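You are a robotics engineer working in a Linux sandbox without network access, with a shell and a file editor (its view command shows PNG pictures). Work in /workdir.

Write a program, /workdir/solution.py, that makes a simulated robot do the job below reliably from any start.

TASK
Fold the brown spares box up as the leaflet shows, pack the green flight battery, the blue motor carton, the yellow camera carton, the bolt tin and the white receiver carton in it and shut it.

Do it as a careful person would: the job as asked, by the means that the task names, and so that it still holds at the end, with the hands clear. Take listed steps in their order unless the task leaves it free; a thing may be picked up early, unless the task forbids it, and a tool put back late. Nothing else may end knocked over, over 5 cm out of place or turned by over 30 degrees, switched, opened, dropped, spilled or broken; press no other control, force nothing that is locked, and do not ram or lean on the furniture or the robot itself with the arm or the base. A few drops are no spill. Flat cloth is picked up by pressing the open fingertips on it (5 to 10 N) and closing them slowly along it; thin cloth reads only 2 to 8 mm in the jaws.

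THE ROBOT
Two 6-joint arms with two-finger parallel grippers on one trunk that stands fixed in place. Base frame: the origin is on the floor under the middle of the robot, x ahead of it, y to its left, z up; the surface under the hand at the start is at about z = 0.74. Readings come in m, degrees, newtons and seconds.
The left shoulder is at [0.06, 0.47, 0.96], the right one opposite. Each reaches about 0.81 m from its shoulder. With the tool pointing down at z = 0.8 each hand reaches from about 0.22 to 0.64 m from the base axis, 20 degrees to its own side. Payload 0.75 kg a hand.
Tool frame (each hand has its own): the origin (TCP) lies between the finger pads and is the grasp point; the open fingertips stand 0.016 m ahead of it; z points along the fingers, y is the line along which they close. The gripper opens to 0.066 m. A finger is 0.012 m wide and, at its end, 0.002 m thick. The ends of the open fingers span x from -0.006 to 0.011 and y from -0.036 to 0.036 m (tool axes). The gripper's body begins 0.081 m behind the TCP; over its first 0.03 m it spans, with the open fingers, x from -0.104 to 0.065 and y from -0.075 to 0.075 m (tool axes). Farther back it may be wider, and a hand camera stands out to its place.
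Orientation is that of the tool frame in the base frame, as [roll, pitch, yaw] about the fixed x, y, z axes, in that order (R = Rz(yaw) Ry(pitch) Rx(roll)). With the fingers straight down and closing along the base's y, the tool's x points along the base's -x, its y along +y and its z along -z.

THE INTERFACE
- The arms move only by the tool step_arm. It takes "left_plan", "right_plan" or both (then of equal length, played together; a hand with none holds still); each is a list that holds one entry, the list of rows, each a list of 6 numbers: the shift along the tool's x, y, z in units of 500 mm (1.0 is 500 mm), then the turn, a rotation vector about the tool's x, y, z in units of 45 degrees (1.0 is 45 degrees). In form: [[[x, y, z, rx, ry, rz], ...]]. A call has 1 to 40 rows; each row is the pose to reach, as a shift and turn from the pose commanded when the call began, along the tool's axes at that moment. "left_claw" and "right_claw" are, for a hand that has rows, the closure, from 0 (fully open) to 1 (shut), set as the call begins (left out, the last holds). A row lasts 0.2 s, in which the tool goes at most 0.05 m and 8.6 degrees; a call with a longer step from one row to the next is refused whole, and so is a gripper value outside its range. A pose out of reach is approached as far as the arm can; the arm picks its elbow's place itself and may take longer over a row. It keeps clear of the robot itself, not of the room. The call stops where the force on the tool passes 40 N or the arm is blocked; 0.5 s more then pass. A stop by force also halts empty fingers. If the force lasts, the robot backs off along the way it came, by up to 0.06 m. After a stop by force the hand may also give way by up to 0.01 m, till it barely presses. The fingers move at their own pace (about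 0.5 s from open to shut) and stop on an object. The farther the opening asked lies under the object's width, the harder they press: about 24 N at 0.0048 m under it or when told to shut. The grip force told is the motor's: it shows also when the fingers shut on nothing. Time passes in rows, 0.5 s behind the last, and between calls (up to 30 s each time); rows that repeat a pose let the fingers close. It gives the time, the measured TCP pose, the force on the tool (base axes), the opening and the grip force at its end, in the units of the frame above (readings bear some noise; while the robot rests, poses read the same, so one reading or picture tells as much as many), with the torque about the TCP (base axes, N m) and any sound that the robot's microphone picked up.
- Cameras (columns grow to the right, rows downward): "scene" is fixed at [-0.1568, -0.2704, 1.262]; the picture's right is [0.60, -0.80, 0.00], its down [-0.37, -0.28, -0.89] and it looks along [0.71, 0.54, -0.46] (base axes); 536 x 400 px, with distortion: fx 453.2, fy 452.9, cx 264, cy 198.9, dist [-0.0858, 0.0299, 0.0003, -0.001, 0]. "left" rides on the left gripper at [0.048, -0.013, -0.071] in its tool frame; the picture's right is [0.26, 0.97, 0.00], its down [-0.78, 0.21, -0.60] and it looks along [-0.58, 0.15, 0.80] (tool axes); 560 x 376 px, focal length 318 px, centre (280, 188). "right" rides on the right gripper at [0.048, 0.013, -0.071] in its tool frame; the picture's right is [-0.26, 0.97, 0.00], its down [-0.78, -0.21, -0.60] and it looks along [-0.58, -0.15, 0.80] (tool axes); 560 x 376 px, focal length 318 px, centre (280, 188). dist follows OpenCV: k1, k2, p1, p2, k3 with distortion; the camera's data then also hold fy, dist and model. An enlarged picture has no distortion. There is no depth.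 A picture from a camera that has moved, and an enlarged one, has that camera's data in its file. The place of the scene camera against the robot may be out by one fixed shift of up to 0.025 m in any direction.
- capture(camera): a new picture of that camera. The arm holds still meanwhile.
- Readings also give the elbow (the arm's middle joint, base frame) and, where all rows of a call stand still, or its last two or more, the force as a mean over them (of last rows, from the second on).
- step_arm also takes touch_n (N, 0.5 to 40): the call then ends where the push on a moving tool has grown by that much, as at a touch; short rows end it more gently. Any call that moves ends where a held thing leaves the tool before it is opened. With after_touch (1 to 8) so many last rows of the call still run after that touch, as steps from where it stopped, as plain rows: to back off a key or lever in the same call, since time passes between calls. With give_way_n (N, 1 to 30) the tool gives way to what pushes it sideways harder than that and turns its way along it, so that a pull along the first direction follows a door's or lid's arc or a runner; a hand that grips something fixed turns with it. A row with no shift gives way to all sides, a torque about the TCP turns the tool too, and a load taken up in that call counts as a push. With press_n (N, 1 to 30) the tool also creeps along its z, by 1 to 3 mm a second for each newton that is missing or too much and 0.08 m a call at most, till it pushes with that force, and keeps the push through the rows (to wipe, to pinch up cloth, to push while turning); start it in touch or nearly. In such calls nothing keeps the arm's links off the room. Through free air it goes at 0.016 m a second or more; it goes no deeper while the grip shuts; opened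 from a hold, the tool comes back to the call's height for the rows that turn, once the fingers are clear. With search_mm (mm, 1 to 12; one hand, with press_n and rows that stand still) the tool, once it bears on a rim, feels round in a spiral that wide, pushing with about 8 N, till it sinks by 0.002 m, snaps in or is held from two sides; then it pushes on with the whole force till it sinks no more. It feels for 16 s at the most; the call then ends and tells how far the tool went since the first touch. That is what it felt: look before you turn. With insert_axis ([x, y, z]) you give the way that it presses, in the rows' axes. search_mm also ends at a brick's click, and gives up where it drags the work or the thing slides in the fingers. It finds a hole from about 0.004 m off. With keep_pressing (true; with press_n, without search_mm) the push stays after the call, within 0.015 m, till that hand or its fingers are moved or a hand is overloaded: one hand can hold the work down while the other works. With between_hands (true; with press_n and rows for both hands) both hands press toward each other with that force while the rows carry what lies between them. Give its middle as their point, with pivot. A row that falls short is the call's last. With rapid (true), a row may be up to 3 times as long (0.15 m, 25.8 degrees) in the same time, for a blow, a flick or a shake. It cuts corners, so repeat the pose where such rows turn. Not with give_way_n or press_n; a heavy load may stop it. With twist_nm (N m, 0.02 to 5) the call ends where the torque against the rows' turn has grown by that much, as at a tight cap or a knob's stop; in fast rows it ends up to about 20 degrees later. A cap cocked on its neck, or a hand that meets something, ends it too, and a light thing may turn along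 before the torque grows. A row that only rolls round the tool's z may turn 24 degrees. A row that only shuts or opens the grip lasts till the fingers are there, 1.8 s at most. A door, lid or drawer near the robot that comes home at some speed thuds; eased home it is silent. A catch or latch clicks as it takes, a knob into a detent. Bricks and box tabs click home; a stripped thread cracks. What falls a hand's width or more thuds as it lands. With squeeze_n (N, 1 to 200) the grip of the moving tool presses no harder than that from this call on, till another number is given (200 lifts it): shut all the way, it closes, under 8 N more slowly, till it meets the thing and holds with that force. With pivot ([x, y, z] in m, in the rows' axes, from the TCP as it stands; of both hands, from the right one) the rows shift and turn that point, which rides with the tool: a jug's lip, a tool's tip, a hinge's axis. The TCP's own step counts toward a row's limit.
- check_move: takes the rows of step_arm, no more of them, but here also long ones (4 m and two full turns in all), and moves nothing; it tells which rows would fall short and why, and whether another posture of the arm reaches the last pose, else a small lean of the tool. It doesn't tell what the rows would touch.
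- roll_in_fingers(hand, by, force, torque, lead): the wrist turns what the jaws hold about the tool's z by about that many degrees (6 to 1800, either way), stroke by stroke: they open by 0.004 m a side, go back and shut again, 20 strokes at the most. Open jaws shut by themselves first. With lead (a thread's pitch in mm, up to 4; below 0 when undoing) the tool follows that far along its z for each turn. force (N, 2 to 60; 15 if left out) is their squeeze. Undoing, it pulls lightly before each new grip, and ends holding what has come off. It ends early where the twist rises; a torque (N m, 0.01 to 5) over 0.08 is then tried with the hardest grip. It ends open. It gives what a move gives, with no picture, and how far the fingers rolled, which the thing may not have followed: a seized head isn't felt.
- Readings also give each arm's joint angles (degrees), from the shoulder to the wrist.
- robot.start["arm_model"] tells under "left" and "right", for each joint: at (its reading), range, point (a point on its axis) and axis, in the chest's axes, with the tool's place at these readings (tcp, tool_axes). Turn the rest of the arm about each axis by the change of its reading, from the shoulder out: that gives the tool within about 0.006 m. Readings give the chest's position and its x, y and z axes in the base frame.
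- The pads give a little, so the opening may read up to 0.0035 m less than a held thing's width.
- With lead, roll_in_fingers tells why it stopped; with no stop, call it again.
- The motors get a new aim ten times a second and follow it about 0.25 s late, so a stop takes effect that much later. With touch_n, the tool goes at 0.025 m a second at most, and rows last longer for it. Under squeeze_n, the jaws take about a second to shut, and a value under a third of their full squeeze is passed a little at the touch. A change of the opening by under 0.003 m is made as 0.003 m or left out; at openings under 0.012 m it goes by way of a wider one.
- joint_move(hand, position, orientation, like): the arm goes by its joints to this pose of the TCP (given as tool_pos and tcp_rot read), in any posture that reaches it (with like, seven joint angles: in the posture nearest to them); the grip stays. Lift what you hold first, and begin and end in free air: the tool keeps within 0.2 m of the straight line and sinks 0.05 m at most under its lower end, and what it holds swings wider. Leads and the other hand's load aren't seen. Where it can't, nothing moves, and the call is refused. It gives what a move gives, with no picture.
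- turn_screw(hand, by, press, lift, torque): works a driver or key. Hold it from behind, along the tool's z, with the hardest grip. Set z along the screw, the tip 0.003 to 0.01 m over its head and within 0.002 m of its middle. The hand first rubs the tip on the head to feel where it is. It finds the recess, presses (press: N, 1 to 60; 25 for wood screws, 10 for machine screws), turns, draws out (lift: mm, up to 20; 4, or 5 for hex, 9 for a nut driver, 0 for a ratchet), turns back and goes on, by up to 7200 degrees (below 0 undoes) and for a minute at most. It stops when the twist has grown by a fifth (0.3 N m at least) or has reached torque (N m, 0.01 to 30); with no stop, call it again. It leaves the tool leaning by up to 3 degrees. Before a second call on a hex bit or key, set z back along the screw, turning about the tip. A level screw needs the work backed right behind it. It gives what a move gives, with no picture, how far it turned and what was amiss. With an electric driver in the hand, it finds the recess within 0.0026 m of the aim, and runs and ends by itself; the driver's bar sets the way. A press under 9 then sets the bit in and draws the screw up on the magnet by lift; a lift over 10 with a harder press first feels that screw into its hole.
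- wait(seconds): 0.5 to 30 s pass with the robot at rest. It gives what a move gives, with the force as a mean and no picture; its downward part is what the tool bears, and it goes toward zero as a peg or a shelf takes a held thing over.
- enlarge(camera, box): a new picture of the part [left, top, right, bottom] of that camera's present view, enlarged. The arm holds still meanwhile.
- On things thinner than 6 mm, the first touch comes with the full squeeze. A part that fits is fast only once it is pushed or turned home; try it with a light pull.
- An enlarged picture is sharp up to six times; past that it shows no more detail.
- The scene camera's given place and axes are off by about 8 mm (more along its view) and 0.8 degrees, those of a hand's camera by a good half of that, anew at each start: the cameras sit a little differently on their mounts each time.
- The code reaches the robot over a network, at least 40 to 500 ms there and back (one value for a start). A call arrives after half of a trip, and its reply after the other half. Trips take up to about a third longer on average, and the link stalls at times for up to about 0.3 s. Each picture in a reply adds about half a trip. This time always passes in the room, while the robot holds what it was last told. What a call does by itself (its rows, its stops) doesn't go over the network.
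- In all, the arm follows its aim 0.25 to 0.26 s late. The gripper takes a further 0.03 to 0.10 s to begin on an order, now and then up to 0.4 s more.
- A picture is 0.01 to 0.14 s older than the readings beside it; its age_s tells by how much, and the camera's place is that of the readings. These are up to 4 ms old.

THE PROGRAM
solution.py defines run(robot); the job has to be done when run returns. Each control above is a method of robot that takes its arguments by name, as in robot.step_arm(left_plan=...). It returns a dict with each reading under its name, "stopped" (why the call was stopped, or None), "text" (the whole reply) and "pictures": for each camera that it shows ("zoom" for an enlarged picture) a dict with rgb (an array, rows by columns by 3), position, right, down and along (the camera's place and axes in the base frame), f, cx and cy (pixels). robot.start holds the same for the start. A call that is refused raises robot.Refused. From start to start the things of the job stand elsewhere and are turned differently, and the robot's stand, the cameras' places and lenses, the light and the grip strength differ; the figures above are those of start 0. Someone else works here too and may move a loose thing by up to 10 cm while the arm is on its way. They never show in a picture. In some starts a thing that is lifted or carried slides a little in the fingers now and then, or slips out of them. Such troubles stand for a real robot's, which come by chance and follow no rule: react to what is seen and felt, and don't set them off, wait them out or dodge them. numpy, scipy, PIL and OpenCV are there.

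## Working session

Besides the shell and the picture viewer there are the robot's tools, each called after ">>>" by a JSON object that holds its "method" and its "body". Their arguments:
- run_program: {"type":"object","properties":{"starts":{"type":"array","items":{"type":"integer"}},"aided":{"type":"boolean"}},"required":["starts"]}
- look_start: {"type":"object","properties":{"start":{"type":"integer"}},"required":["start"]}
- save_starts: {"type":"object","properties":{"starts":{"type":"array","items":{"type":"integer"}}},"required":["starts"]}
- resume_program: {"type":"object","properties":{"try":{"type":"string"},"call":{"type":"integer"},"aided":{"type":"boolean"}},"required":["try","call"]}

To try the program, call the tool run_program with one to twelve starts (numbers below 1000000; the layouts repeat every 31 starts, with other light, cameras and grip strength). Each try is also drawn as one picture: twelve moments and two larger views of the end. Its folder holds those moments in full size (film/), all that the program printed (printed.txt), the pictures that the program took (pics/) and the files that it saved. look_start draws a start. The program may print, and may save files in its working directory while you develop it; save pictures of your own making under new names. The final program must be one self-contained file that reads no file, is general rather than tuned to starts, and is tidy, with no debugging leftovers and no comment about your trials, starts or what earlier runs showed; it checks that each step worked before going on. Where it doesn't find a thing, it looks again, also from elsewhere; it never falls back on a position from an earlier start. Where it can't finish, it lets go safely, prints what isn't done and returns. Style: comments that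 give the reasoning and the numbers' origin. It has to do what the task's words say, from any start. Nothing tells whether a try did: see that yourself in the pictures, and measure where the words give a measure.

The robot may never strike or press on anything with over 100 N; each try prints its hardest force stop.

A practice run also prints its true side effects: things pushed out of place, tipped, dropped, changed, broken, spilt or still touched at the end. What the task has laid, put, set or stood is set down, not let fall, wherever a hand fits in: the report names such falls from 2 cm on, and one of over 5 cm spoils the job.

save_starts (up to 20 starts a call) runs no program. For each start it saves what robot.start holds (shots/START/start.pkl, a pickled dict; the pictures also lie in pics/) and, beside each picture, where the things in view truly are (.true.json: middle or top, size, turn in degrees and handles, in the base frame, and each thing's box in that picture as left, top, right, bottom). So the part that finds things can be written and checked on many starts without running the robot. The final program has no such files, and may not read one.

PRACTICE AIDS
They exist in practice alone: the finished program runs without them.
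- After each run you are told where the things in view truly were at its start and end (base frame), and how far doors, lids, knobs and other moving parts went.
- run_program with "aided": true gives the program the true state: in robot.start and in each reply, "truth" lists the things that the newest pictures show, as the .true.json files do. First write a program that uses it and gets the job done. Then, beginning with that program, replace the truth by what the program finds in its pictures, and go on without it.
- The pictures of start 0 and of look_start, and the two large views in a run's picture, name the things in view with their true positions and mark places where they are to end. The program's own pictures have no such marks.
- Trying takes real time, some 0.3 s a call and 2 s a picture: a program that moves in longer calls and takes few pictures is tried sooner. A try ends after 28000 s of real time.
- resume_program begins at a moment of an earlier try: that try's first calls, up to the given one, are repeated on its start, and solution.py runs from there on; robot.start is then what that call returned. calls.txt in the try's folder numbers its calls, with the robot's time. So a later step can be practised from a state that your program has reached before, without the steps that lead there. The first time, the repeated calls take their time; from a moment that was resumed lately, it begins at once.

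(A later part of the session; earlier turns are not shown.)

```bash
cd /workdir && cat src/box.py src/track.py src/lens.py src/kin.py
```

```text
from see import *
# ---------------------------------------------------------------- the box

def mirrored(half):
    return list(half) + [(-x, y) for x, y in half[::-1]]


def panel_table():
    """name: (parent, a point of the crease, the way the flat panel leaves it, outline), in mm on
    the flat blank, from a rectified picture of it. The origin is the middle of the floor, on the
    table; y runs toward the lid."""
    table = {
        "floor": (None, (0, 0), (0, 1), mirrored([(96.5, -91.5), (96.5, 91.5)])),
        "front wall": ("floor", (0, -91.5), (0, -1), mirrored([(98.3, -142.6), (98.3, -91.5)])),
        "wall top": ("front wall", (0, -142.6), (0, -1), mirrored([(94.3, -148.9), (94.3, -142.6)])),
        "inner wall": ("wall top", (0, -148.9), (0, -1),
                       mirrored([(36, -200), (38, -203), (69, -203), (71, -200), (90.8, -200), (94, -148.9)])),
        "back wall": ("floor", (0, 91.5), (0, 1), mirrored([(96.5, 91.5), (96.5, 142.5)])),
        "lid": ("back wall", (0, 142.5), (0, 1), mirrored([(92.7, 142.5), (92.7, 315.5)])),
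        "lid flap": ("lid", (0, 315.5), (0, 1), mirrored([(87, 315.5), (76, 359.6)])),
    }
    ear = [(100.3, 88), (146, 88), (146, 128), (136.5, 148), (100.3, 148)]
    wing = [(92, 149.6), (101, 151.3), (109.5, 157), (118, 167.5), (127, 182), (135, 197.5), (135, 293), (92, 309.6)]
    for name, s in (("right", 1), ("left", -1)):
        def placed(outline, t=1):
            return [(s * x, t * y) for x, y in outline][::s * t]
        table[name + " side"] = ("floor", (s * 96.5, 0), (s, 0), placed([(96.5, -89.2), (148, -89.2), (148, 89.2), (96.5, 89.2)]))
        table[name + " front ear"] = (name + " side", (s * 123, -88), (0, -1), placed(ear, -1))
        table[name + " back ear"] = (name + " side", (s * 123, 88), (0, 1), placed(ear))
        table[name + " lid wing"] = ("lid", (s * 92, 245), (s, 0), placed(wing))
    return table


class Panel:
    def __init__(self, parent, point, outward, outline):
        self.parent, self.outline = parent, np.array(outline) * MM
        x = np.r_[outward, 0.0]
        # The crease's frame: x leaves it along the flat panel, z is up. Card bends at its middle.
        self.crease = pose(np.c_[x, np.cross(Z, x), Z], np.r_[np.array(point) * MM, CARD / 2])
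        self.uncrease = inv(self.crease)
        self.rim, self.along = rim_points(self.outline)
        skin = np.vstack([np.pad(self.outline, ((0, 0), (0, 1))), self.rim[::4]])
        self.skin = np.vstack([skin, skin + Z * CARD])

    def folded(self, angle):
        return self.crease @ pose(spin(1, -np.radians(angle))) @ self.uncrease


PANELS = {name: Panel(*row) for name, row in panel_table().items()}


class Box:
    """Where the box is and how far each crease is bent."""

    def __init__(self, place, angles=None):
        self.place = place
        self.angle = dict.fromkeys(PANELS, 0.0) | (angles or {})
        self.frames = {"floor": place}

    def bent(self, angles):
        return Box(self.place, self.angle | angles)

    def frame(self, name):
        """Takes points of the flat blank to where they are on this panel."""
        if name not in self.frames:
            self.frames[name] = self.frame(PANELS[name].parent) @ PANELS[name].folded(self.angle[name])
        return self.frames[name]

    def crease(self, name):
        return self.frame(PANELS[name].parent) @ PANELS[name].crease

    def slabs(self):
        """For each panel, points all round it."""
        return [apply(self.frame(name), panel.skin) for name, panel in PANELS.items()]
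from box import *
# ---------------------------------------------------------------- finding the box

def colours(shot):
    """Brightness as a share of the table's, brownness beyond the table's, and tint (how far green
    lies under the mean of red and blue). The table is what is grey and not dark."""
    if "colours" not in shot:
        rgb = cv2.GaussianBlur(shot["rgb"].astype(np.float32), (3, 3), 0)
        light = rgb.sum(2)
        brown, tint = (rgb @ np.float32([[1, 1], [0, -2], [-1, 1]]) / (light[..., None] + 60)).transpose(2, 0, 1)
        grey = (np.abs(brown - 0.01) < 0.07) & (np.abs(tint) < 0.04) & (light > 200) & (shot["open"] > 0)
        level = np.percentile(brown[grey], 35) if grey.any() else 0.0
        grey &= np.abs(brown - level) < 0.02
        shot["colours"] = light / (np.median(light[grey]) if grey.any() else 350.0), brown - np.float32(level), tint
    return shot["colours"]


def evidence(shot):
    """+1 where a picture shows card or wood, -1 where it shows something grey like the table, 0 at
    the robot and at all that has a colour. Under any lamp card is 0.13 browner than the table."""
    if "evidence" not in shot:
        light, brown, tint = colours(shot)
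        known = (light > np.where(brown > 0.06, 0.25, 0.5)) & (np.abs(tint + 0.01) < 0.06) & (np.abs(brown - 0.08) < 0.14)
        shot["evidence"] = np.float32(np.clip((brown - 0.06) / 0.03, -1, 1) * known * shot["open"])
    return shot["evidence"]


class Ground:
    """The table from above, in cells of 5 mm."""

    CELL = 5 * MM
    LOW = np.array([0.1, -0.7])
    SHAPE = (160, 320)
    EDGE = 0.32  # the table's near edge lies before this x, wherever the robot stands

    def __init__(self, height):
        self.height = height
        self.points = np.dstack([np.indices(self.SHAPE).transpose(1, 2, 0) * self.CELL + self.LOW,
                                 np.full(self.SHAPE, height)])
        self.votes = np.zeros(self.SHAPE + (3,), np.float32)  # seen at all, as table, as wood

    def drape(self, shot, image):
        """An image of this camera, laid on the table; 0 where the camera does not look."""
        points = apply(inv(shot["pose"]), self.points)
        uv = pixels(shot, points)
        seen = in_view(shot, uv) & (points[..., 2] > 0.6 * np.linalg.norm(points, axis=2))
        return (sample(image, uv).T * seen.T).T

    def find(self, box, shots, near=None):
        """Slide and turn the box's outline over the pictures. Returns its best place and the
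        share of the outline and of a grey rim round it that fits there."""
        seen = np.float32(np.clip(sum(self.drape(s, evidence(s)) for s in shots), -1, 1))
        headings, allowed = np.radians(range(0, 360, 3)), 1
        if near is not None:
            headings = heading_of(near) + np.radians(range(-9, 10, 3))
            allowed = np.linalg.norm(self.points - near[:3, 3], axis=2) < 0.09
        slabs, found = Box(np.eye(4), box.angle).slabs(), []
        for heading in headings:
            inside = np.zeros((161, 161), np.uint8)
            for slab in slabs:
                cells = (slab @ spin(2, heading).T)[:, 1::-1] / self.CELL + 80
                cv2.fillConvexPoly(inside, cv2.convexHull(np.int32(cells * 16)), 1, shift=4)
            rim = np.ones((11, 11))
            stencil = (2 * np.float32(inside) - cv2.dilate(inside, rim)) * (1 - 0.7 * np.float32(cv2.erode(inside, rim)))
            fits = cv2.filter2D(seen, -1, stencil / np.abs(stencil).sum(), borderType=cv2.BORDER_CONSTANT) * allowed
            found.append((fits.max(), heading, np.unravel_index(fits.argmax(), fits.shape)))
        share, heading, cell = max(found)
        return pose(spin(2, heading), self.points[cell]), share

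    def add(self, shot, box):
        """Count what a picture shows of each cell; the box hides what lies behind it."""
        light, brown, tint = colours(shot)
        grey = (np.abs(brown) < 0.035) & (np.abs(tint) < 0.035) & (np.abs(light - 0.95) < 0.42)
        shown = shot["open"] * (1 - cv2.dilate(painted(shot, box.slabs()), np.ones((7, 7))))
        self.votes += self.drape(shot, np.float32(np.dstack([shown, shown * grey, shown * (evidence(shot) > 0.5)])))

    def clear(self, box):
        """Under the box and just round it there is nothing else."""
        under = np.zeros(self.SHAPE, np.uint8)
        for slab in box.slabs():
            cv2.fillConvexPoly(under, cv2.convexHull(np.int32((slab[:, :2] - self.LOW)[:, ::-1] / self.CELL + 0.5)), 1)
        self.votes[cv2.dilate(under, np.ones((5, 5))) > 0] = 99, 99, 0

    def update(self, goods=()):
        """How far each cell lies from all that is on the table ('to_things'), and from all but the
        goods and the board that they stand on ('to_tall'). What was not seen counts as a thing."""
        seen, grey, wood = self.votes.transpose(2, 0, 1)
        x = self.points[..., 0]
        bare = (grey > 0.45 * seen + 0.1) | (x < self.EDGE)
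        under = np.zeros(self.SHAPE, bool)
        for thing in goods:
            under |= thing.distance(self.points) < 0.025
        parts = cv2.connectedComponents(np.uint8((wood > 0.45 * seen + 0.1) | under))[1]
        self.board = np.isin(parts, parts[under]) & ~bare

        def distance(free):
            things = cv2.morphologyEx(np.uint8(~free), cv2.MORPH_OPEN, np.ones((3, 3)))
            return (cv2.distanceTransform(1 - things, cv2.DIST_L2, 5) - cv2.distanceTransform(things, cv2.DIST_L2, 5)) * self.CELL

        self.to_things, self.to_tall = distance(bare), distance(bare | self.board)

    def at(self, cells, points):
        i = np.clip(np.rint((points[..., :2] - self.LOW) / self.CELL).astype(int), 0, np.array(self.SHAPE) - 1)
        return cells[i[..., 0], i[..., 1]]


def outline_edges(box, shot, reach):
    """For each panel, the edges that the camera sees against the table. Of a cut edge's two
    corners, that one counts whose one face is turned to the camera and the other away."""
    cover, found, expected = np.float32(painted(shot, box.slabs())), {}, 0
    for name, panel in PANELS.items():
        view = inv(shot["pose"]) @ box.frame(name)
        eye, outward = inv(view)[:3, 3], np.cross(panel.along, Z)
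        upper = (eye[2] > CARD / 2) != (((eye - panel.rim) * outward).sum(1) > 0)
        points, outward = panel.rim + np.outer(upper, Z) * CARD, outward + np.outer(2 * upper - 1, Z)
        uv, n = normals(shot, view, points, panel.along, outward)
        beyond = uv[:, None] + np.array([2.5, 6])[:, None] * n[:, None]
        free = (sample(cover, beyond).sum(1) == 0) & in_view(shot, uv, 8) & (apply(view, points)[:, 2] > 0.05)
        free &= sample(shot["open"], beyond).all(1)
        if free.any():
            found[name] = card_edges(shot, view, points[free], panel.along[free], outward[free], reach)
            expected += (sample(evidence(shot), beyond[free])[:, 1] != 0).sum()
    return found, expected


def refit(box, shots, loose):
    """Fit the box's place and the creases {name: (least, most)} to pictures; all other bent creases
    may give a little. Returns the share of its outline that the pictures bear out, and the box."""
    names, known = [name for name in PANELS if name in loose or box.angle[name]], box.angle
    views = [inv(shot["pose"]) for shot in shots]
    for reach in (26, 13, 6, 3):
        if reach in (26, 6):
            for name, (least, most) in loose.items():
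                trials = [box.bent({name: a}) for a in np.arange(least, most + 1, 3.0)]
                box = max(trials, key=lambda b: sum(np.vdot(np.float32(painted(s, b.slabs())), evidence(s)) for s in shots)
                          - 3 * abs(b.angle[name] - box.angle[name]))
        found = [outline_edges(box, shot, reach) for shot in shots]
        prior = np.array([(box if name in loose else Box(box.place, known)).angle[name] for name in names])
        doubt = np.array([8 if name in loose else 1 for name in names])  # degrees, for the cost of a pixel

        def moved(x):
            return Box(box.place @ on_table(x[0] * 0.01, x[1] * 0.01, x[2] * 0.07, 0), known | dict(zip(names, prior + doubt * x[3:])))

        def offsets(b):
            return np.concatenate([[]] + [e.misfit(view @ b.frame(name)) for view, (edges, _) in zip(views, found)
                                          for name, e in edges.items()])

        def misfit(x):
            scale = max(0.7, reach / 6)
            off = offsets(moved(x)) / scale
            return np.r_[x, scale * np.sign(off) * np.sqrt(np.log1p(off ** 2))]

        box = moved(least_squares(misfit, np.zeros(3 + len(names)), max_nfev=8, ftol=1e-3).x)
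    return (np.abs(offsets(box)) < 1.6).sum() / max(sum(expected for _, expected in found), 60), box
from kin import *
# ---------------------------------------------------------------- cameras

def pixels(shot, points):
    """Columns and rows of points given in the camera's axes."""
    z = np.maximum(points[..., 2], 1e-3)
    x, y = points[..., 0] / z, points[..., 1] / z
    if "dist" in shot:
        k1, k2, p1, p2, k3 = shot["dist"]
        r2 = np.minimum(x * x + y * y, 1.5)
        s = 1 + k1 * r2 + k2 * r2 ** 2 + k3 * r2 ** 3
        x, y = x * s + 2 * p1 * x * y + p2 * (r2 + 2 * x * x), y * s + p1 * (r2 + 2 * y * y) + 2 * p2 * x * y
    return np.stack([shot["f"] * x + shot["cx"], shot.get("fy", shot["f"]) * y + shot["cy"]], -1) - 0.5


def sample(image, uv):
    uv = uv.astype(np.float32)
    return cv2.remap(image, uv[..., 0], uv[..., 1], cv2.INTER_LINEAR, borderMode=cv2.BORDER_REPLICATE)


def in_view(shot, uv, rim=3):
    h, w = shot["rgb"].shape[:2]
    return (uv[..., 0] > rim) & (uv[..., 0] < w - 1 - rim) & (uv[..., 1] > rim) & (uv[..., 1] < h - 1 - rim)


def painted(shot, solids):
    """The pixels that convex solids cover, each given by points on it."""
    mask, view = np.zeros(shot["rgb"].shape[:2], np.uint8), inv(shot["pose"])
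    for points in solids:
        points = apply(view, points)
        points = points[points[:, 2] > 0.02]
        if len(points) > 2:
            cv2.fillConvexPoly(mask, cv2.convexHull(np.int32(pixels(shot, points) * 16)), 1, shift=4)
    return mask
from functools import lru_cache

import cv2
import numpy as np
from scipy.optimize import least_squares
from scipy.spatial.transform import Rotation as Rot

MM = 1e-3
X, Y, Z = np.eye(3)


# ---------------------------------------------------------------- geometry

def unit(v):
    v = np.asarray(v, float)
    return v / np.linalg.norm(v)


def rot(axis, deg):
    return cv2.Rodrigues(unit(axis) * np.radians(deg))[0]


def rotvec(R):
    return Rot.from_matrix(R).as_rotvec()


def pose(R=None, p=(0, 0, 0)):
    T = np.eye(4)
    if R is not None:
        T[:3, :3] = R
    T[:3, 3] = p
    return T


def inv(T):
    return pose(T[:3, :3].T, -T[:3, :3].T @ T[:3, 3])


def apply(T, points):
    return np.asarray(points, float) @ T[:3, :3].T + T[:3, 3]


def nudge(x):
    """The pose of a shift x[:3] (m) and a rotation vector x[3:] (radians)."""
    return pose(cv2.Rodrigues(np.array(x[3:6], float))[0], x[:3])


def hinge(point, axis, deg):
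    R = rot(axis, deg)
    return pose(R, point - R @ np.asarray(point, float))


def shifted(T, d):
    return pose(T[:3, :3], T[:3, 3] + d)


def gap(A, B):
    """Distance (m) and angle (degrees) between two poses."""
    c = (np.trace(A[:3, :3].T @ B[:3, :3]) - 1) / 2
    return np.linalg.norm(A[:3, 3] - B[:3, 3]), np.degrees(np.arccos(np.clip(c, -1, 1)))


def blend(A, B, t, about=(0, 0, 0)):
    """The pose at t between A and B; the point 'about' (tool axes) goes straight."""
    R = A[:3, :3] @ cv2.Rodrigues(t * rotvec(A[:3, :3].T @ B[:3, :3]))[0]
    return pose(R, (1 - t) * apply(A, about) + t * apply(B, about) - R @ about)


def spin(i, a):
    """Rotation by a (radians) about the coordinate axis i."""
    j, k = (i + 1) % 3, (i + 2) % 3
    R = np.eye(3)
    R[j, j] = R[k, k] = np.cos(a)
    R[k, j] = np.sin(a)
    R[j, k] = -R[k, j]
    return R


def on_table(x, y, heading, height):
    return pose(spin(2, heading), (x, y, height))


def heading_of(T):
    return np.arctan2(T[1, 0], T[0, 0])


class Chain:
    """Kinematics of one arm. The link lengths are those of robot.start["arm_model"];
    its third joint is fixed and left out. The right arm mirrors the left."""

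    UPPER, FORE, HAND = np.array([0.06, 0, 0.3]), 0.3, 0.2
    FLANGE = np.array([[0, 0, 1.0], [0, 1, 0], [-1, 0, 0]])

    def __init__(self, side, start):
        model = start["arm_model"][side]
        self.sign = -1.0 if side == "left" else 1.0
        self.shoulder = np.add(model["point"][1], start["chest position"])
        self.limits = np.radians(np.delete(model["range"], 2, 0))

    def links(self, q):
        """Tool pose, joint axes and a point on each axis."""
        s = self.sign
        waist = spin(2, s * q[0])
        elbow = self.shoulder + waist @ spin(1, q[1]) @ self.UPPER
        fore = waist @ spin(1, q[1] + q[2] - np.pi / 2)
        wrist = elbow + fore[:, 0] * self.FORE
        rolled = fore @ spin(0, s * q[3])
        hand = rolled @ spin(1, q[4]) @ spin(0, s * q[5])
        axes = [s * Z, waist[:, 1], waist[:, 1], s * fore[:, 0], rolled[:, 1], s * hand[:, 0]]
        points = [self.shoulder, self.shoulder, elbow, wrist, wrist, wrist]
        return pose(hand @ self.FLANGE, wrist + hand[:, 0] * self.HAND), np.array(axes), np.array(points)

    def forward(self, q):
        return self.links(q)[0]

    def inverse(self, T, near=None):
        """Joint angles for T with the elbow up, or None. Of the two wrist postures it takes
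        the one nearest to 'near', else the one with the wrist bent down."""
        s = self.sign
        w = T[:3, 3] - T[:3, 2] * self.HAND - self.shoulder
        heading, r, d = np.arctan2(w[1], w[0]), np.hypot(w[0], w[1]), np.linalg.norm(w)
        upper = np.linalg.norm(self.UPPER)
        c = (upper ** 2 + d ** 2 - self.FORE ** 2) / (2 * upper * d)
        if abs(c) > 1:
            return None
        lean = np.arctan2(r, w[2]) - np.arccos(c) - np.arctan2(self.UPPER[0], self.UPPER[2])
        elbow = spin(1, lean) @ self.UPPER
        pitch = np.arctan2(elbow[2] - w[2], r - elbow[0])
        M = (spin(2, heading) @ spin(1, pitch)).T @ T[:3, :3] @ self.FLANGE.T
        both = [np.array([s * heading, lean, pitch - lean + np.pi / 2,
                          s * np.arctan2(k * M[1, 0], -k * M[2, 0]),
                          k * np.arccos(np.clip(M[0, 0], -1, 1)),
                          s * np.arctan2(k * M[0, 1], k * M[0, 2])]) for k in (1, -1)]
        return both[0] if near is None else min(both, key=lambda q: np.abs(q - near).sum())
```

```bash
cd /workdir && cat exp/dev.py exp/full.py; cat lg dt b; W=150 ./lg 090 20 | tail -60
```

```text
from main import *
import os, pickle, sys, time, traceback
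np.set_printoptions(precision=1,suppress=True,linewidth=200)
LOG=open('log.txt','w'); DET=open('detail.txt','w')
_print=print
def say(*a): _print(*a,file=LOG,flush=True); det(*a)
def det(*a): _print(*a,file=DET,flush=True)
KNOWN={}; CUR={}
class Spy:
    def __init__(s,robot,n=0): s.r=robot; s.n=n; s.start=robot.start; s.Refused=robot.Refused; s.t=0; s.note(robot.start); CUR['spy']=s
    def note(s,r):
        s.last=r; s.t=r.get('time',s.t)
        if r.get('truth'): s.truth={t['name'].replace('brown spares box','').strip():t for t in r['truth']}; KNOWN.update(s.truth)
    def __getattr__(s,name):
        def f(**k):
            s.n+=1; r=getattr(s.r,name)(**k); s.note(r)
            if r.get('stopped'): (det if 'left the tool' in r['stopped'] else say)('   STOP',s.n,r['stopped'][:90])
            for l in r['text'].split('\n'):
                if any(w in l for w in ('sound','click','thud','heard','short','slid')): say('   TXT',s.n,l[:160])
            if name=='step_arm' and 'bench' in CUR and 'corr' in CUR and CUR['bench'].box is not None: step_note(s,r,k)
            return r
        return f
def angles(T=None): return ' '.join(f"{short(n)}={t['now']:.0f}" for n,t in sorted((T or CUR['spy'].truth).items()) if 'now' in t and abs(t['now'])>1.5)
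def step_note(s,r,k):
    b=CUR['bench']; side='left' if 'left_plan' in k else 'right'; a=getattr(b.rig,side); a.read(r); B=CUR['corr']@true_place(); t=KNOWN['']
    T=inv(B)@a.now
    if T[2,3]<CUR.get("high",.12): det(f"    {s.n} {s.t:.0f}s {side[0]} {sys._getframe(4).f_code.co_name}<{sys._getframe(5).f_code.co_name} tips {apply(T,finger(1,a.width))*1000} {apply(T,finger(-1,a.width))*1000} w={a.width*1000:.1f} g={r[side+'_grip_force']:.0f} F={(B[:3,:3].T@a.force).round()} | {angles()} @{t['centre'][0]*1000:.0f},{t['centre'][1]*1000:.0f},{t['centre'][2]*1000-740:.0f},{t['yaw']:.0f}")
def checkpoint(name,bench):
    spy=bench.rig.robot; bench.rig.robot=None
    import __main__
    for c in (Bench,Rig,Arm,Chain,Ground,Box,Block): c.__module__='__main__'; setattr(__main__,c.__name__,c)
    pickle.dump(dict(n=spy.n,bench=bench,known=KNOWN,corr=CUR.get('corr')),open(f'ck_{name}.pkl','wb')); bench.rig.robot=spy; say(f'CK {name} {spy.n} {spy.t:.0f}s')
def restore(robot,path):
    import __main__
    for c in (Bench,Rig,Arm,Chain,Ground,Box,Block): setattr(__main__,c.__name__,c)
    d=pickle.load(open(path,'rb')); KNOWN.update(d['known']); CUR['corr']=d['corr']; CUR['bench']=b=d['bench']; b.box=Box(b.box.place,b.box.angle); b.rig.robot=Spy(robot,d['n']); b.rig.robot.truth=KNOWN; return b
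def true_place(): b=KNOWN['']; return on_table(*b['centre'][:2],np.radians(b['yaw']),0.74)
def snap(rig,name,P,w=70):
    c=CUR.get('scene') or rig.look(); CUR['scene']=c; u=pixels(c,apply(inv(camera_pose(c)),P)); H,W=400,536
    x=int(np.clip(u[0]-w,0,W-2*w)); y=int(np.clip(u[1]-w*.75,0,H-1.5*w))
    z=rig.call('enlarge',camera='scene',box=[x,y,x+2*w,y+int(1.5*w)])['pictures']['zoom']
    cv2.imwrite(f's_{rig.robot.n:03d}_{name}.png',z['rgb'][:,:,::-1])
def short(n): return ''.join(w[0] for w in n.split()).upper()
def save_map(bench,name='map.png'):
    g=bench.ground; im=np.zeros(g.SHAPE+(3,),np.uint8); im[...,1]=np.clip(g.to_things*2500,0,200)*(g.to_things>0)+50*(g.to_things>0); im[...,2]=200*(g.to_tall<0); im[...,0]=255*g.board
    for s in bench.box.slabs():
        c=np.int32((s[:,1::-1]-g.LOW[::-1])/g.CELL); cv2.polylines(im,[cv2.convexHull(c)],True,(255,255,255))
    cv2.imwrite(name,im[::-1,::-1])
def wrap(owner,name,after):
    f=owner[name] if isinstance(owner,dict) else getattr(owner,name)
    def g(*a,**k):
        r=f(*a,**k); after(r,*a,**k); return r
    owner.__setitem__(name,g) if isinstance(owner,dict) else setattr(owner,name,g)
def _refit(r,box,shots,loose):
    share,b=r; s=CUR['spy']; D=inv(CUR['corr']@true_place())@b.place
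    f=f'rf_{s.n:04d}.pkl'
    if not os.path.exists(f): pickle.dump(dict(shots=[dict(cam={k:shot[k] for k in ('f','cx','cy')},png=cv2.imencode('.png',shot['rgb'][:,:,::-1])[1].tobytes(),pose=shot['pose'],open=np.packbits(shot['open'])) for shot in shots],place=box.place,angle=box.angle,loose=loose,true=CUR['corr']@true_place(),ang={n:t['now'] for n,t in KNOWN.items() if 'now' in t}),open(f,'wb'))
    CUR.setdefault('shares',[]).append(share)
def _track(r,bench,point=None,loose=None,*a,**k):
    b=bench.box; s=CUR['spy']; D=inv(CUR['corr']@true_place())@b.place; share=CUR.pop('shares'); loose=loose or {}
    say(f"  {s.n} {s.t:.0f}s fit {max(share[-6:]):.2f}{'*%d'%len(share) if len(share)>1 else ''} e {D[0,3]*1000:.0f},{D[1,3]*1000:.0f},{np.degrees(heading_of(D)):.1f} @{b.place[0,3]*1000:.0f},{b.place[1,3]*1000:.0f},{np.degrees(heading_of(b.place))%360:.0f}",*[f"{short(n)} {b.angle[n]:.0f}/{KNOWN.get(n,{}).get('now',-99):.0f}"+('' if n in s.truth else '?') for n in loose])
def _spot(r,shot,name,*a):
    share,b=r; t=KNOWN.get(name); s=CUR['spy']; e=''
    if b is not None and t and 'corr' in CUR: e=f"e {(b.place[:3,3]-apply(CUR['corr'],[*t['centre'][:2],t['foot_top_z'][0]]))*1000} {(np.degrees(heading_of(b.place))-t['yaw']+45)%90-45:.0f} @{np.multiply(t['centre'],1000).round()}"
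    (say if sys._getframe(2).f_code.co_name!='seek' else det)(f"  {s.n} {s.t:.0f}s spot {name.split()[0]} {share:.2f} {e}")
def _calibrate(r,*a): CUR['corr']=r[0]@inv(true_place()); say('cal',list(r[1].values()),round(r[2],2),(r[0]-true_place())[:3,3]*1000)
def hook():
    G=globals(); wrap(G,'refit',_refit); wrap(G,'spot',_spot); wrap(Bench,'track',_track); wrap(G,'calibrate',_calibrate)
    wrap(Bench,'best',lambda r,b,arm,o,what,*a: (say if r[1]<3 else det)('  best',what,round(r[1]),*((r[0].flip,r[0].lean,r[0].along) if isinstance(r[0],Stance) else ())))
    G['print']=lambda *a,**k: _print(*a,**k) if k else say('  PRINT',*[str(x)[:110] for x in a])
    def _carry(r,bench,name):
        t=KNOWN[name]; p=apply(inv(true_place()),t['centre'])*1000; say(f"  {CUR['spy'].n} {CUR['spy'].t:.0f}s carried {name.split()[1]} {r} in box {p.round()} yaw {(t['yaw']-KNOWN['']['yaw']+45)%90-45:.0f}")
    wrap(G,'carry',_carry)
    wrap(G,'match',lambda r,shot,name,size,foot,around,*a: sys._getframe(2).f_code.co_name=='pick_up' and say(f"   hover {r[0]:.2f} {(r[1][:2,3]-around[:2])*1000}"))
    wrap(Bench,'withdraw',lambda r,b,arm: say('  WITHDRAW',arm.side,repr(sys.exc_info()[1])))
def stepwise(rig):
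    """every pose of a move in a call of its own"""
    f=Rig.move
    def g(self,arm,*poses,**k):
        for i,T in enumerate(poses): f(self,arm,T,**(k if i==len(poses)-1 else k|{'rest':0}))
    Rig.move=g; CUR['high']=.4
def begin(robot):
    hook(); CUR['bench']=b=Bench(Rig(Spy(robot))); return b
def guarded(f):
    def run(robot):
        try: f(robot)
        except Exception: say('FAILED',traceback.format_exc()[-700:])
    return run
def resume(robot,*paths):
    """the checkpoint among these whose arms stand where the robot's do"""
    import __main__,glob
    for c in (Bench,Rig,Arm,Chain,Ground,Box,Block): setattr(__main__,c.__name__,c)
    def far(p):
        d=pickle.load(open(p,'rb')); return sum(np.linalg.norm(a.reading[:3,3]-robot.start[a.side+'_tool_pos']) for a in d['bench'].rig.arms)
    p=min((f for q in paths for f in glob.glob('/workdir/runs/'+q)),key=far); say('resume',p[14:],round(far(p)*1000,1)); b=restore(robot,p); hook(); return b
from dev import *
def play_steps(bench,first=0,last=99):
    G=globals(); f=G['close_lid']
    def g(bench):
        checkpoint('l%d'%bench.rig.robot.n,bench); CUR['high']=.4; f(bench); say(angles())
    G['close_lid']=g
    wrap(G,'roll_over',lambda r,b: say('rolled',r,angles()))
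    for nm in ('raise_front','lock_front'):
        def h(bench,f=G[nm],nm=nm): checkpoint(nm[:1]+'f%d'%bench.rig.robot.n,bench); f(bench)
        G[nm]=h
    try:
        for i,(what,step) in list(enumerate(STEPS))[first:last]:
            step(bench); say(angles()); checkpoint(str(i+1),bench)
            if i==0: save_map(bench)
        say('DONE')
    except Trouble as t: say('GAVE UP',t)
    leave(bench); bench.rig.call('wait',seconds=10); snap(bench.rig,'end',bench.box.place[:3,3]+[0,0,.04]); say(angles())
@guarded
def run(robot): play_steps(begin(robot))
#!/bin/bash
# lg run start [from] [to]
sed 's/np.float64//g; s/  */ /g; s/stopped in //; s/the force on the tool passed its limit at//; s/(the readings.*//' /workdir/runs/$1_start$2/log.txt | cut -c1-${W:-150} | sed -n "${3:-1},${4:-\$}p"
#!/bin/bash
# dt run start [pattern]
grep -E "${3:-.}" /workdir/runs/$1_start$2/detail.txt | sed 's/  */ /g; s/\[ /[/g; s/ \]/]/g; s/move<//; s/tips //; s/stopped in //; s/the force on the tool passed its limit at//; s/(the readings.*//' | cut -c1-${W:-170}
#!/bin/bash
cd /workdir; python3 build.py $(cat parts.txt) exp/dev.py "$@"; python3 -c "import ast;ast.parse(open('solution.py').read())"
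 41 96s spot yellow 0.96 e [-3.5 -1.1 0. ] 0 @[ 420. -162. 759.]
 43 100s spot white 0.54 e [-203.2 -150.7 -6. ] 19 @[ 595. -126. 756.]
 43 100s spot white 0.55 e [-205.2 -146.7 -6. ] 16 @[ 595. -126. 756.]
 43 100s spot white 0.55 e [-200.2 -147.7 -6. ] 16 @[ 595. -126. 756.]
 47 107s spot bolt 0.89 e [-3.7 -3.2 0. ] 7 @[ 544. -185. 756.]
 49 110s spot white 0.96 e [-3.2 -3.7 0. ] 1 @[ 595. -126. 756.]

CK 1 50 115s
 best work at the right side -5 -1 0 0
 54 121s fit 0.99 e -0,2,-0.1 @528,355,155
 best work at the right side -5 -1 0 0
 76 159s fit 1.00 e -1,1,0.1 @531,355,156 RS 20/21
 best work at the right side -6 -1 0 0
 91 183s fit 1.00 e -1,1,-0.8 @541,348,155 RS 31/32
 best work at the right side -9 -1 0 0
 107 208s fit 1.01 e -0,1,-0.7 @541,348,155 RS 47/47
 best work at the right side -8 -1 0 0
 126 238s fit 1.01 e -1,1,-0.6 @544,346,155 RS 68/68
 best work at the right side -1 -1 0 0
 144 266s fit 1.04 e -1,0,-0.5 @545,348,155 RS 75/75
 best work at the right side -1 -1 0 0
 162 294s fit 1.03 e -1,1,-0.4 @545,349,155 RS 77/77
 best work at the right side -1 -1 0 0
 180 322s fit 1.03 e -0,1,-0.3 @546,347,155 RS 78/78
 190 346s fit 0.96 e -0,1,-0.6 @420,331,178 RS 78/78
 194 353s fit 1.00 e -0,1,-0.6 @420,331,178
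 best work at the left side -2 1 10 -25
 216 391s fit 0.87 e 0,-0,-0.3 @420,332,178 LS 18/21
 best work at the left side -2 1 10 -25
 231 413s fit 0.87 e -0,0,-0.2 @420,332,178 LS 36/37
 best work at the left side -2 1 10 -25
 251 443s fit 1.02 e 0,-0,0.0 @421,331,179 LS 70/70
 268 470s fit 1.10 e -1,-0,-0.2 @422,336,178 LS 84/83
LBE=-7 LFE=-7 LS=83 RS=77
CK 2 268 470s
 277 488s fit 0.98 e 0,0,-0.0 @422,337,178 LS 83/83? LFE -7/-7
 288 514s fit 1.01 e 0,0,-0.3 @423,337,178 LS 84/83? LFE 80/80
 292 520s fit 0.99 e -0,1,-0.4 @423,336,178 RS 77/77 RFE -0/-0
 303 554s fit 1.00 e -0,2,-0.4 @424,335,178 RS 78/78 RFE 75/80
 307 560s fit 1.05 e -0,2,-0.3 @424,335,178
 329 596s fit 1.02 e 0,1,-0.5 @424,336,178 WT 13/2?
 344 622s fit 1.00 e 0,1,-0.5 @424,336,178 WT 22/3?
 359 648s fit 0.96 e -0,2,-0.5 @424,336,178 WT 29/4?
 374 674s fit 0.87 e -0,1,-0.5 @424,336,178 WT 34/4?
CK lf374 374 674s
CK rf374 374 674s
 393 713s fit 1.08 e 0,0,-0.3 @424,337,178 FW 32/41? WT 69/7
rolled False FW=52 IW=77 LFE=82 LS=83 RFE=80 WT=12
 435 785s fit 0.96*3 e -1,-0,-0.5 @427,331,179 FW 49/52? WT 36/12
rolled False FW=53 IW=77 LFE=82 LS=83 RFE=80 WT=13
 487 866s fit 0.92*3 e -1,0,-0.3 @426,333,179 FW 54/53? WT -3/13
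rolled False FW=53 IW=78 LFE=82 LS=83 RFE=80 WT=14
 529 936s fit 0.90*3 e -2,-12,-0.3 @427,345,179 FW 66/53? WT 53/14
rolled False FW=89 IW=115 LFE=90 LS=89 L=2 LF=12 RFE=90 WT=41
 568 1004s fit 0.93*8 e 1,-11,0.1 @432,351,178 FW 67/53? WT 71/31
rolled False FW=89 IW=117 LFE=90 LS=88 L=3 LF=11 RFE=90 WT=42
 608 1076s fit 1.01*8 e 1,1,-0.7 @439,349,177 FW 55/53? WT 12/32
GAVE UP could not lock the front wall
 WITHDRAW right None
FW=53 IW=77 LFE=82 LS=83 RFE=82 RS=80 WT=32
```

```bash
cd /workdir && W=210 ./dt 090 20 | awk '$1>=307 && $1<=395' | cut -c1-210 | head -90
```

```text
 307 560s fit 1.05 e -0,2,-0.3 @424,335,178
 308 565s l swing<travel [-1.3 -203.8 40.6] [-0.8 -137.7 40.7] w=66.1 g=0 F=[1. -2. 3.] | LFE=80 RFE=80 @423,334,2,178
 309 567s l __init__ [-0.5 -203.7 8.8] [-0.1 -137.6 8.7] w=66.1 g=0 F=[-2. -1. 4.] | LFE=80 RFE=80 @423,334,2,178
 310 569s l bear<__init__ [-0.1 -178.7 2.8] [0.1 -112.7 7.2] w=66.1 g=0 F=[4. -2. 13.] | LFE=80 LS=83 RFE=80 @423,334,2,178
 311 570s l bear<__init__ [-0.3 -178.9 2.5] [-0.2 -112.9 6.9] w=66.1 g=0 F=[-1. -2. 22.] | LFE=80 LS=83 RFE=80 @423,334,2,178
 312 570s l go [-1.1 -177. 8.7] [-1.2 -110.9 9.] w=66.1 g=0 F=[-8. -1. -7.] | LFE=80 LS=83 RFE=80 @423,334,2,178
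 313 572s l go [-1.3 -202. 8.7] [-1. -135.9 8.6] w=66.1 g=0 F=[8. 1. 2.] | LFE=80 RFE=80 @423,334,2,178
 314 573s l bear<__init__ [-2. -203.7 5.1] [-1.6 -137.6 2.8] w=66.1 g=0 F=[-1. -1. 11.] | LFE=80 RFE=80 @423,334,2,178
 315 574s l bear<__init__ [-2.1 -203.4 4.8] [-1.6 -137.6 2.6] w=65.8 g=0 F=[-1. -1. 18.] | LFE=80 RFE=80 @423,334,2,178
 316 575s l bear<__init__ [-2.7 -203.7 -0.1] [-2.3 -137.9 3.] w=65.8 g=0 F=[10. 1. 6.] | LFE=80 RFE=80 @423,334,2,178
 317 576s l bear<__init__ [-2.7 -203.8 -0.3] [-2.4 -138.4 2.7] w=65.5 g=0 F=[9. 3. 22.] | LFE=80 RFE=80 @423,334,2,178
 318 577s l to<peel [-2.9 -203.2 -0.4] [-2.5 -138.9 2.5] w=64.4 g=10 F=[2. -5. 21.] | LFE=80 RFE=80 @423,334,2,178
 319 578s l to<peel [-2.9 -197.4 3.2] [-2.5 -139.2 2.4] w=58.2 g=4 F=[-7. -4. 14.] | LFE=80 RFE=80 WT=2 @423,334,2,178
 320 580s l to<peel [-3.2 -192.8 22.4] [-2.9 -139.1 3.] w=57.1 g=9 F=[7. -6. 22.] | IW=12 LFE=80 RFE=80 WT=12 @423,334,2,178
 321 583s l to<peel [-2.9 -179. 40.] [-2.8 -139. 3.7] w=54.0 g=9 F=[7. -7. 28.] | IW=38 LFE=80 LS=83 RFE=80 WT=13 @423,334,2,178
 322 584s l to<leave [-3.1 -180.7 41.3] [-2.8 -139.2 3.8] w=56.0 g=0 F=[-3. 4. 4.] | IW=14 LFE=80 LS=83 RFE=80 WT=2 @423,334,2,178
 323 585s l to<leave [-2.9 -187.1 47.5] [-2.9 -139. 3.8] w=65.0 g=0 F=[-9. 3. 2.] | IW=14 LFE=80 RFE=80 WT=2 @423,334,2,178
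 324 586s l to<leave [-3.4 -202.7 20.1] [-2.7 -139.5 2.9] w=65.5 g=0 F=[-9. 0. 2.] | IW=14 LFE=80 RFE=80 WT=2 @423,334,2,178
 325 588s l leave [-3. -195.5 84.1] [-2.4 -131.7 67.] w=66.1 g=0 F=[2. -0. -7.] | IW=14 LFE=80 RFE=80 WT=2 @423,334,2,178
 329 596s fit 1.02 e 0,1,-0.5 @424,336,178 WT 13/2?
 330 599s l swing<travel [-0.5 -202.5 53.8] [0.1 -136.4 53.7] w=66.1 g=0 F=[-2. 0. 4.] | IW=14 LFE=80 RFE=80 WT=2 @423,334,2,178
 331 600s l __init__ [-1.7 -203. 21.1] [-1.1 -136.9 21.1] w=66.1 g=0 F=[-2. -2. 4.] | IW=14 LFE=80 RFE=80 WT=2 @423,334,2,178
 332 602s l bear<__init__ [-1.4 -202.2 2.7] [-0.8 -136.4 2.7] w=65.8 g=0 F=[1. -1. 11.] | IW=14 LFE=80 RFE=80 WT=2 @423,334,2,178
 333 603s l bear<__init__ [-1.7 -202.3 2.2] [-1. -136.5 2.2] w=65.8 g=0 F=[-1. -0. 26.] | IW=14 LFE=80 RFE=80 WT=2 @423,334,2,178
 334 604s l to<bend [-1.6 -195. 2.2] [-1. -136.2 2.3] w=58.8 g=5 F=[-6. -6. 20.] | IW=14 LFE=80 RFE=80 WT=2 @423,334,2,178
 335 606s l to<bend [-1.8 -188.5 23.7] [-1.3 -136.2 2.9] w=56.3 g=0 F=[11. -5. 23.] | IW=32 LFE=80 RFE=80 WT=11 @423,334,2,178
 336 609s l to<bend [-1.7 -174.5 39.9] [-1.4 -136.2 3.4] w=52.9 g=0 F=[9. -6. 26.] | IW=51 LFE=80 LS=83 RFE=80 WT=17 @423,334,2,178
 337 609s l to<leave [-1.7 -175.5 42.] [-1.3 -135.8 3.6] w=55.2 g=0 F=[8. -1. 13.] | IW=48 LFE=80 LS=83 RFE=80 WT=15 @423,334,2,178
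 338 611s l to<leave [-1.8 -182.7 49.3] [-1.4 -135.9 3.5] w=65.5 g=0 F=[-9. 4. 0.] | IW=23 LFE=80 LS=83 RFE=80 WT=3 @423,334,2,178
 339 612s l to<leave [-2.5 -199.9 20.5] [-1.3 -136.5 2.9] w=65.8 g=0 F=[-7. 3. 5.] | IW=23 LFE=80 RFE=80 WT=3 @423,334,2,178
 340 614s l leave [-3.1 -193.9 83.7] [-2.4 -130.1 66.6] w=66.1 g=0 F=[1. -1. -6.] | IW=23 LFE=80 RFE=80 WT=3 @423,334,2,178
 344 622s fit 1.00 e 0,1,-0.5 @424,336,178 WT 22/3?
 345 624s l swing<travel [-0.1 -200.2 59.] [0.5 -134.1 59.2] w=66.1 g=0 F=[1. 1. 4.] | IW=23 LFE=80 RFE=80 WT=3 @423,334,2,178
 346 626s l __init__ [-1.6 -200.5 28.1] [-1.1 -134.4 28.2] w=66.1 g=0 F=[-3. 0. 4.] | IW=23 LFE=80 RFE=80 WT=3 @423,334,2,178
 347 628s l bear<__init__ [-0.4 -199. 2.6] [0.2 -133.2 2.7] w=65.8 g=0 F=[1. -1. 12.] | IW=23 LFE=80 RFE=80 WT=3 @423,334,2,178
 348 629s l bear<__init__ [-0.8 -199.1 2.1] [0. -133.3 2.3] w=65.8 g=0 F=[-1. -2. 30.] | IW=23 LFE=80 RFE=80 WT=3 @423,334,2,178
 349 630s l to<bend [-0.8 -191.5 2.4] [-0.1 -133.3 2.4] w=58.2 g=4 F=[-5. -6. 18.] | IW=23 LFE=80 RFE=80 WT=3 @423,334,2,178
 350 632s l to<bend [-0.7 -184.1 22.8] [-0.3 -133.3 2.8] w=54.6 g=0 F=[11. -5. 25.] | IW=42 LFE=80 RFE=80 WT=12 @423,334,2,178
 351 634s l to<bend [-0.9 -174.8 37.8] [-0.7 -139.7 3.6] w=49.0 g=0 F=[10. -10. 26.] | IW=59 LFE=80 LS=83 RFE=80 WT=12 @423,334,2,178
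 352 636s l to<leave [-1.1 -175.4 38.8] [-0.7 -139.6 3.4] w=50.4 g=0 F=[9. -6. 14.] | IW=56 LFE=80 LS=83 RFE=80 WT=12 @423,334,2,178
 353 637s l to<leave [-1. -181.6 45.6] [-0.6 -139.1 3.4] w=59.9 g=0 F=[-8. -0. 4.] | IW=29 LFE=80 RFE=80 WT=4 @423,334,2,178
 354 639s l to<leave [-2.1 -201.7 20.6] [-0.9 -139.8 3.] w=64.4 g=0 F=[-6. -3. 7.] | IW=29 LFE=80 RFE=80 WT=4 @423,334,2,178
 355 640s l leave [-2.4 -190.8 81.9] [-2.1 -127.3 64.8] w=65.8 g=0 F=[1. -1. -6.] | IW=29 LFE=80 RFE=80 WT=4 @423,334,2,178
 359 648s fit 0.96 e -0,2,-0.5 @424,336,178 WT 29/4?
 360 651s l swing<travel [-2.3 -197.1 66.] [-1.8 -131.3 66.2] w=65.8 g=0 F=[-2. 0. 4.] | IW=29 LFE=80 RFE=80 WT=4 @423,334,2,178
 361 652s l __init__ [-2.4 -197.5 34.6] [-1.8 -131.7 34.7] w=65.8 g=0 F=[-2. -0. 5.] | IW=29 LFE=80 RFE=80 WT=4 @423,334,2,178
 362 655s l bear<__init__ [-0.9 -196.6 2.7] [-0.3 -130.8 2.8] w=65.8 g=0 F=[2. -1. 10.] | IW=29 LFE=80 RFE=80 WT=4 @423,334,2,178
 363 656s l bear<__init__ [-1.1 -196.6 2.4] [-0.4 -131.1 2.4] w=65.5 g=0 F=[7. -1. 27.] | IW=29 LFE=80 RFE=80 WT=4 @423,334,2,178
 364 657s l to<bend [-0.9 -188.1 2.3] [-0.4 -131. 2.5] w=57.1 g=6 F=[-5. -5. 18.] | IW=29 LFE=80 RFE=80 WT=4 @423,334,2,178
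 365 659s l to<bend [-0.9 -179.2 22.] [-0.6 -130.8 2.8] w=52.1 g=0 F=[12. -5. 26.] | IW=51 LFE=80 LS=83 RFE=80 WT=11 @423,334,2,178
 366 661s l to<bend [-1. -163.8 35.3] [-0.9 -130.4 3.4] w=46.2 g=0 F=[11. -6. 27.] | IW=74 LFE=80 LS=83 RFE=80 WT=16 @423,334,2,178
 367 662s l to<leave [-1.2 -164.7 36.9] [-0.8 -130.5 3.8] w=47.6 g=0 F=[10. -0. 18.] | IW=72 LFE=80 LS=83 RFE=80 WT=15 @423,334,2,178
 368 663s l to<leave [-1.3 -171.9 44.6] [-0.7 -130.2 4.] w=58.2 g=0 F=[-4. 5. 5.] | IW=56 LFE=80 LS=83 RFE=80 WT=9 @423,334,2,178
 369 665s l to<leave [-2.1 -193.9 20.3] [-0.7 -130.8 2.9] w=65.5 g=0 F=[-6. 3. 7.] | IW=36 LFE=80 RFE=80 WT=4 @423,334,2,178
 370 666s l leave [-2.1 -189. 83.7] [-1.9 -125.1 66.6] w=66.1 g=0 F=[1. -1. -6.] | IW=36 LFE=80 RFE=80 WT=4 @423,334,2,178
 374 674s fit 0.87 e -0,1,-0.5 @424,336,178 WT 34/4?
 375 677s l swing<travel [-1.2 -217. 59.8] [-0.7 -169.1 92.5] w=58.0 g=0 F=[8. 4. 4.] | IW=36 LFE=80 RFE=80 WT=4 @423,334,2,178
 376 678s l take_panel [-2.4 -188.5 18.2] [-2.1 -140.6 50.9] w=58.0 g=0 F=[-2. -1. 4.] | IW=36 LFE=80 RFE=80 WT=4 @423,334,2,178
 377 680s l grip<take_panel [-2.5 -165.5 32.5] [-2.5 -163.8 33.6] w=2.0 g=25 F=[4. -1. 3.] | FW=4 IW=44 LFE=80 RFE=80 WT=8 @423,334,2,178
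 378 684s l raise_front [-2.3 -154.3 62.8] [-2.3 -152.5 63.7] w=2.0 g=25 F=[9. 4. 1.] | FW=29 IW=30 LFE=80 RFE=80 WT=4 @423,334,5,178
 379 686s l grip<raise_front [-2.6 -173.4 53.6] [-2.1 -133.7 73.] w=44.2 g=0 F=[-2. -0. 1.] | FW=26 IW=30 LFE=80 RFE=80 WT=4 @423,334,2,178
 380 687s l take_panel [-2.4 -161.9 33.4] [-2.1 -121.3 51.] w=44.2 g=0 F=[-2. -1. 4.] | FW=26 IW=30 LFE=80 RFE=80 WT=4 @423,334,2,178
 381 689s l grip<take_panel [-2.1 -144.8 40.1] [-2.1 -143. 40.8] w=2.0 g=24 F=[-5. -4. 3.] | FW=31 IW=33 LFE=80 RFE=80 WT=4 @423,334,2,178
 382 690s l raise_front [-2.2 -129.1 54.1] [-2.2 -126.9 54.] w=2.2 g=25 F=[-8. -15. 9.] | FW=48 IW=40 LFE=80 LS=81 RFE=80 WT=7 @423,334,2,178
 383 692s l raise_front [-2.3 -123. 53.3] [-2.3 -121.1 52.1] w=2.2 g=24 F=[6. -18. 17.] | FW=48 IW=64 LFE=80 LS=81 RFE=80 WT=15 @423,334,1,178
 384 694s l raise_front [-2.2 -119.2 51.2] [-2.2 -118. 49.3] w=2.2 g=25 F=[9. -20. 22.] | FW=49 IW=82 LFE=80 LS=81 RFE=80 WT=18 @423,334,1,178
 385 695s l raise_front [-2.6 -130. 39.8] [-2.6 -128.8 38.] w=2.2 g=26 F=[-0. -15. 17.] | FW=33 IW=96 LFE=80 LS=81 RFE=80 WT=20 @423,334,1,178
 386 696s l raise_front [-3. -137.3 21.] [-3. -136.1 19.5] w=2.0 g=26 F=[-2. -10. 6.] | FW=23 IW=110 LFE=83 LS=81 L=-12 LF=13 RFE=83 WT=19 @423,328,21,178
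 387 702s l raise_front [-3. -122.3 55.7] [-3. -120.6 54.7] w=2.0 g=25 F=[-8. 1. -3.] | FW=50 IW=62 LFE=80 LS=79 RFE=80 WT=8 @423,334,2,178
 388 704s l grip<raise_front [-3.1 -137. 64.3] [-2.9 -106.2 46.1] w=35.8 g=0 F=[-2. 0. -0.] | FW=41 IW=56 LFE=80 LS=79 RFE=80 WT=7 @423,334,2,178
 393 713s fit 1.08 e 0,0,-0.3 @424,337,178 FW 32/41? WT 69/7
 394 717s l swing<travel [-0.7 -186.9 76.3] [-0.4 -149.1 105.8] w=47.9 g=0 F=[-1. -1. 4.] | FW=41 IW=56 LFE=80 RFE=80 WT=7 @423,334,2,178
 395 718s l go [-0.4 -186.7 36.4] [-0.3 -149. 65.9] w=47.9 g=0 F=[-1. -2. 4.] | FW=41 IW=56 LFE=80 RFE=80 WT=7 @423,334,2,178
```

```bash
cd /workdir && for s in 1 5 28 16 22; do echo == $s; W=150 ./lg 090 $s | grep -E "WT|rolled" | head -9; done
```

```text
== 1
 277 520s fit 0.99 e -1,0,0.6 @401,329,180 WT 14/2?
 292 546s fit 0.96 e -1,2,0.6 @401,329,180 WT 22/3?
 307 572s fit 0.93 e -1,1,0.6 @401,328,180 WT 30/4?
 326 610s fit 0.86 e -2,0,0.8 @401,329,181 FW 38/40? WT 72/45
rolled True FW=90 IW=98 LFE=90 LS=89 RFE=90 WT=81
 362 672s fit 1.22 e -1,0,0.7 @400,329,181 FW 90/90 WT 57/81
FW=90 IW=98 RFE=90 RS=89 WT=81
FW=90 IW=98 LBE=94 LFE=90 LS=89 RBE=89 RS=89 WT=81
FW=90 IW=98 LBE=94 LFE=90 LS=89 RBE=88 RS=89 WT=81
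== 5
 304 559s fit 0.99 e 0,2,0.1 @417,334,178 WT 12/3?
 319 585s fit 0.99 e 0,2,0.1 @418,333,178 WT 18/4?
 334 611s fit 0.97 e -0,2,0.0 @418,333,178 WT 23/5?
 349 637s fit 0.97 e 0,3,-0.0 @417,333,178 WT 31/6?
 368 675s fit 1.13 e -1,1,0.2 @418,333,178 FW 36/38? WT 75/49?
rolled True FW=90 IW=100 LFE=90 LS=89 RFE=90 WT=80
 409 744s fit 1.26 e 0,1,0.1 @417,333,178 FW 90/90? WT 53/80
IW=100 RFE=90 RS=89 WT=80
FW=90 IW=100 LBE=90 LFE=90 LS=89 RBE=89 RS=89 WT=80
== 28
 276 521s fit 0.91 e -0,0,-0.1 @417,335,179 WT 13/3?
 291 546s fit 0.88 e -1,1,-0.2 @417,335,179 WT 21/8?
 306 573s fit 0.88 e 0,0,-0.3 @418,335,178 WT 27/10?
 321 599s fit 0.85 e 0,1,-0.2 @418,335,178 WT 33/12?
 340 638s fit 1.16 e -0,-1,0.0 @417,336,179 FW 37/38? WT 73/51?
rolled True FW=90 IW=100 LFE=90 LS=89 RFE=90 WT=79
 372 694s fit 1.36 e 0,-1,-0.2 @418,337,178 FW 91/90 WT 92/79
FW=90 IW=100 RFE=90 RS=89 WT=79
FW=90 IW=100 LBE=91 LFE=90 LS=89 RBE=89 RS=89 WT=79
== 16
 288 518s fit 0.94 e -2,-0,-0.4 @416,298,179 WT 13/3?
 303 543s fit 0.89 e -3,0,-0.4 @416,297,179 WT 22/4?
 318 568s fit 0.85 e -3,0,-0.3 @417,297,179 WT 27/5?
 333 594s fit 0.89 e -3,0,-0.4 @416,297,179 WT 24/4?
 348 620s fit 0.83*6 e -3,1,-0.4 @416,297,179 WT 34/6?
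 367 660s fit 0.95 e -1,0,-0.5 @415,298,179 FW 35/38? WT 75/45
rolled True FW=90 IW=100 LFE=90 LS=89 RFE=90 WT=79
 410 731s fit 1.40 e -2,-1,-0.3 @415,299,179 FW 90/90 WT 92/79
FW=90 IW=100 RFE=90 RS=89 WT=79
== 22
 278 519s fit 1.01 e -1,-0,0.1 @420,238,178 WT 14/2?
 293 544s fit 0.96 e -1,-0,0.1 @420,238,178 WT 23/7?
 308 570s fit 0.97 e -1,-0,0.1 @420,238,178 WT 30/8?
 323 596s fit 0.92 e -1,-0,0.0 @420,238,178 WT 38/10?
 342 634s fit 1.13 e -0,1,0.7 @422,236,178 FW 37/39? WT 75/45?
rolled True FW=90 IW=99 LFE=90 LS=89 RFE=90 WT=80
 372 686s fit 1.38 e -2,-1,0.7 @423,237,178 FW 90/90? WT 92/80
IW=99 RFE=90 RS=89 WT=80
FW=90 IW=99 LBE=91 LFE=90 LS=89 RBE=89 RS=89 WT=80
```

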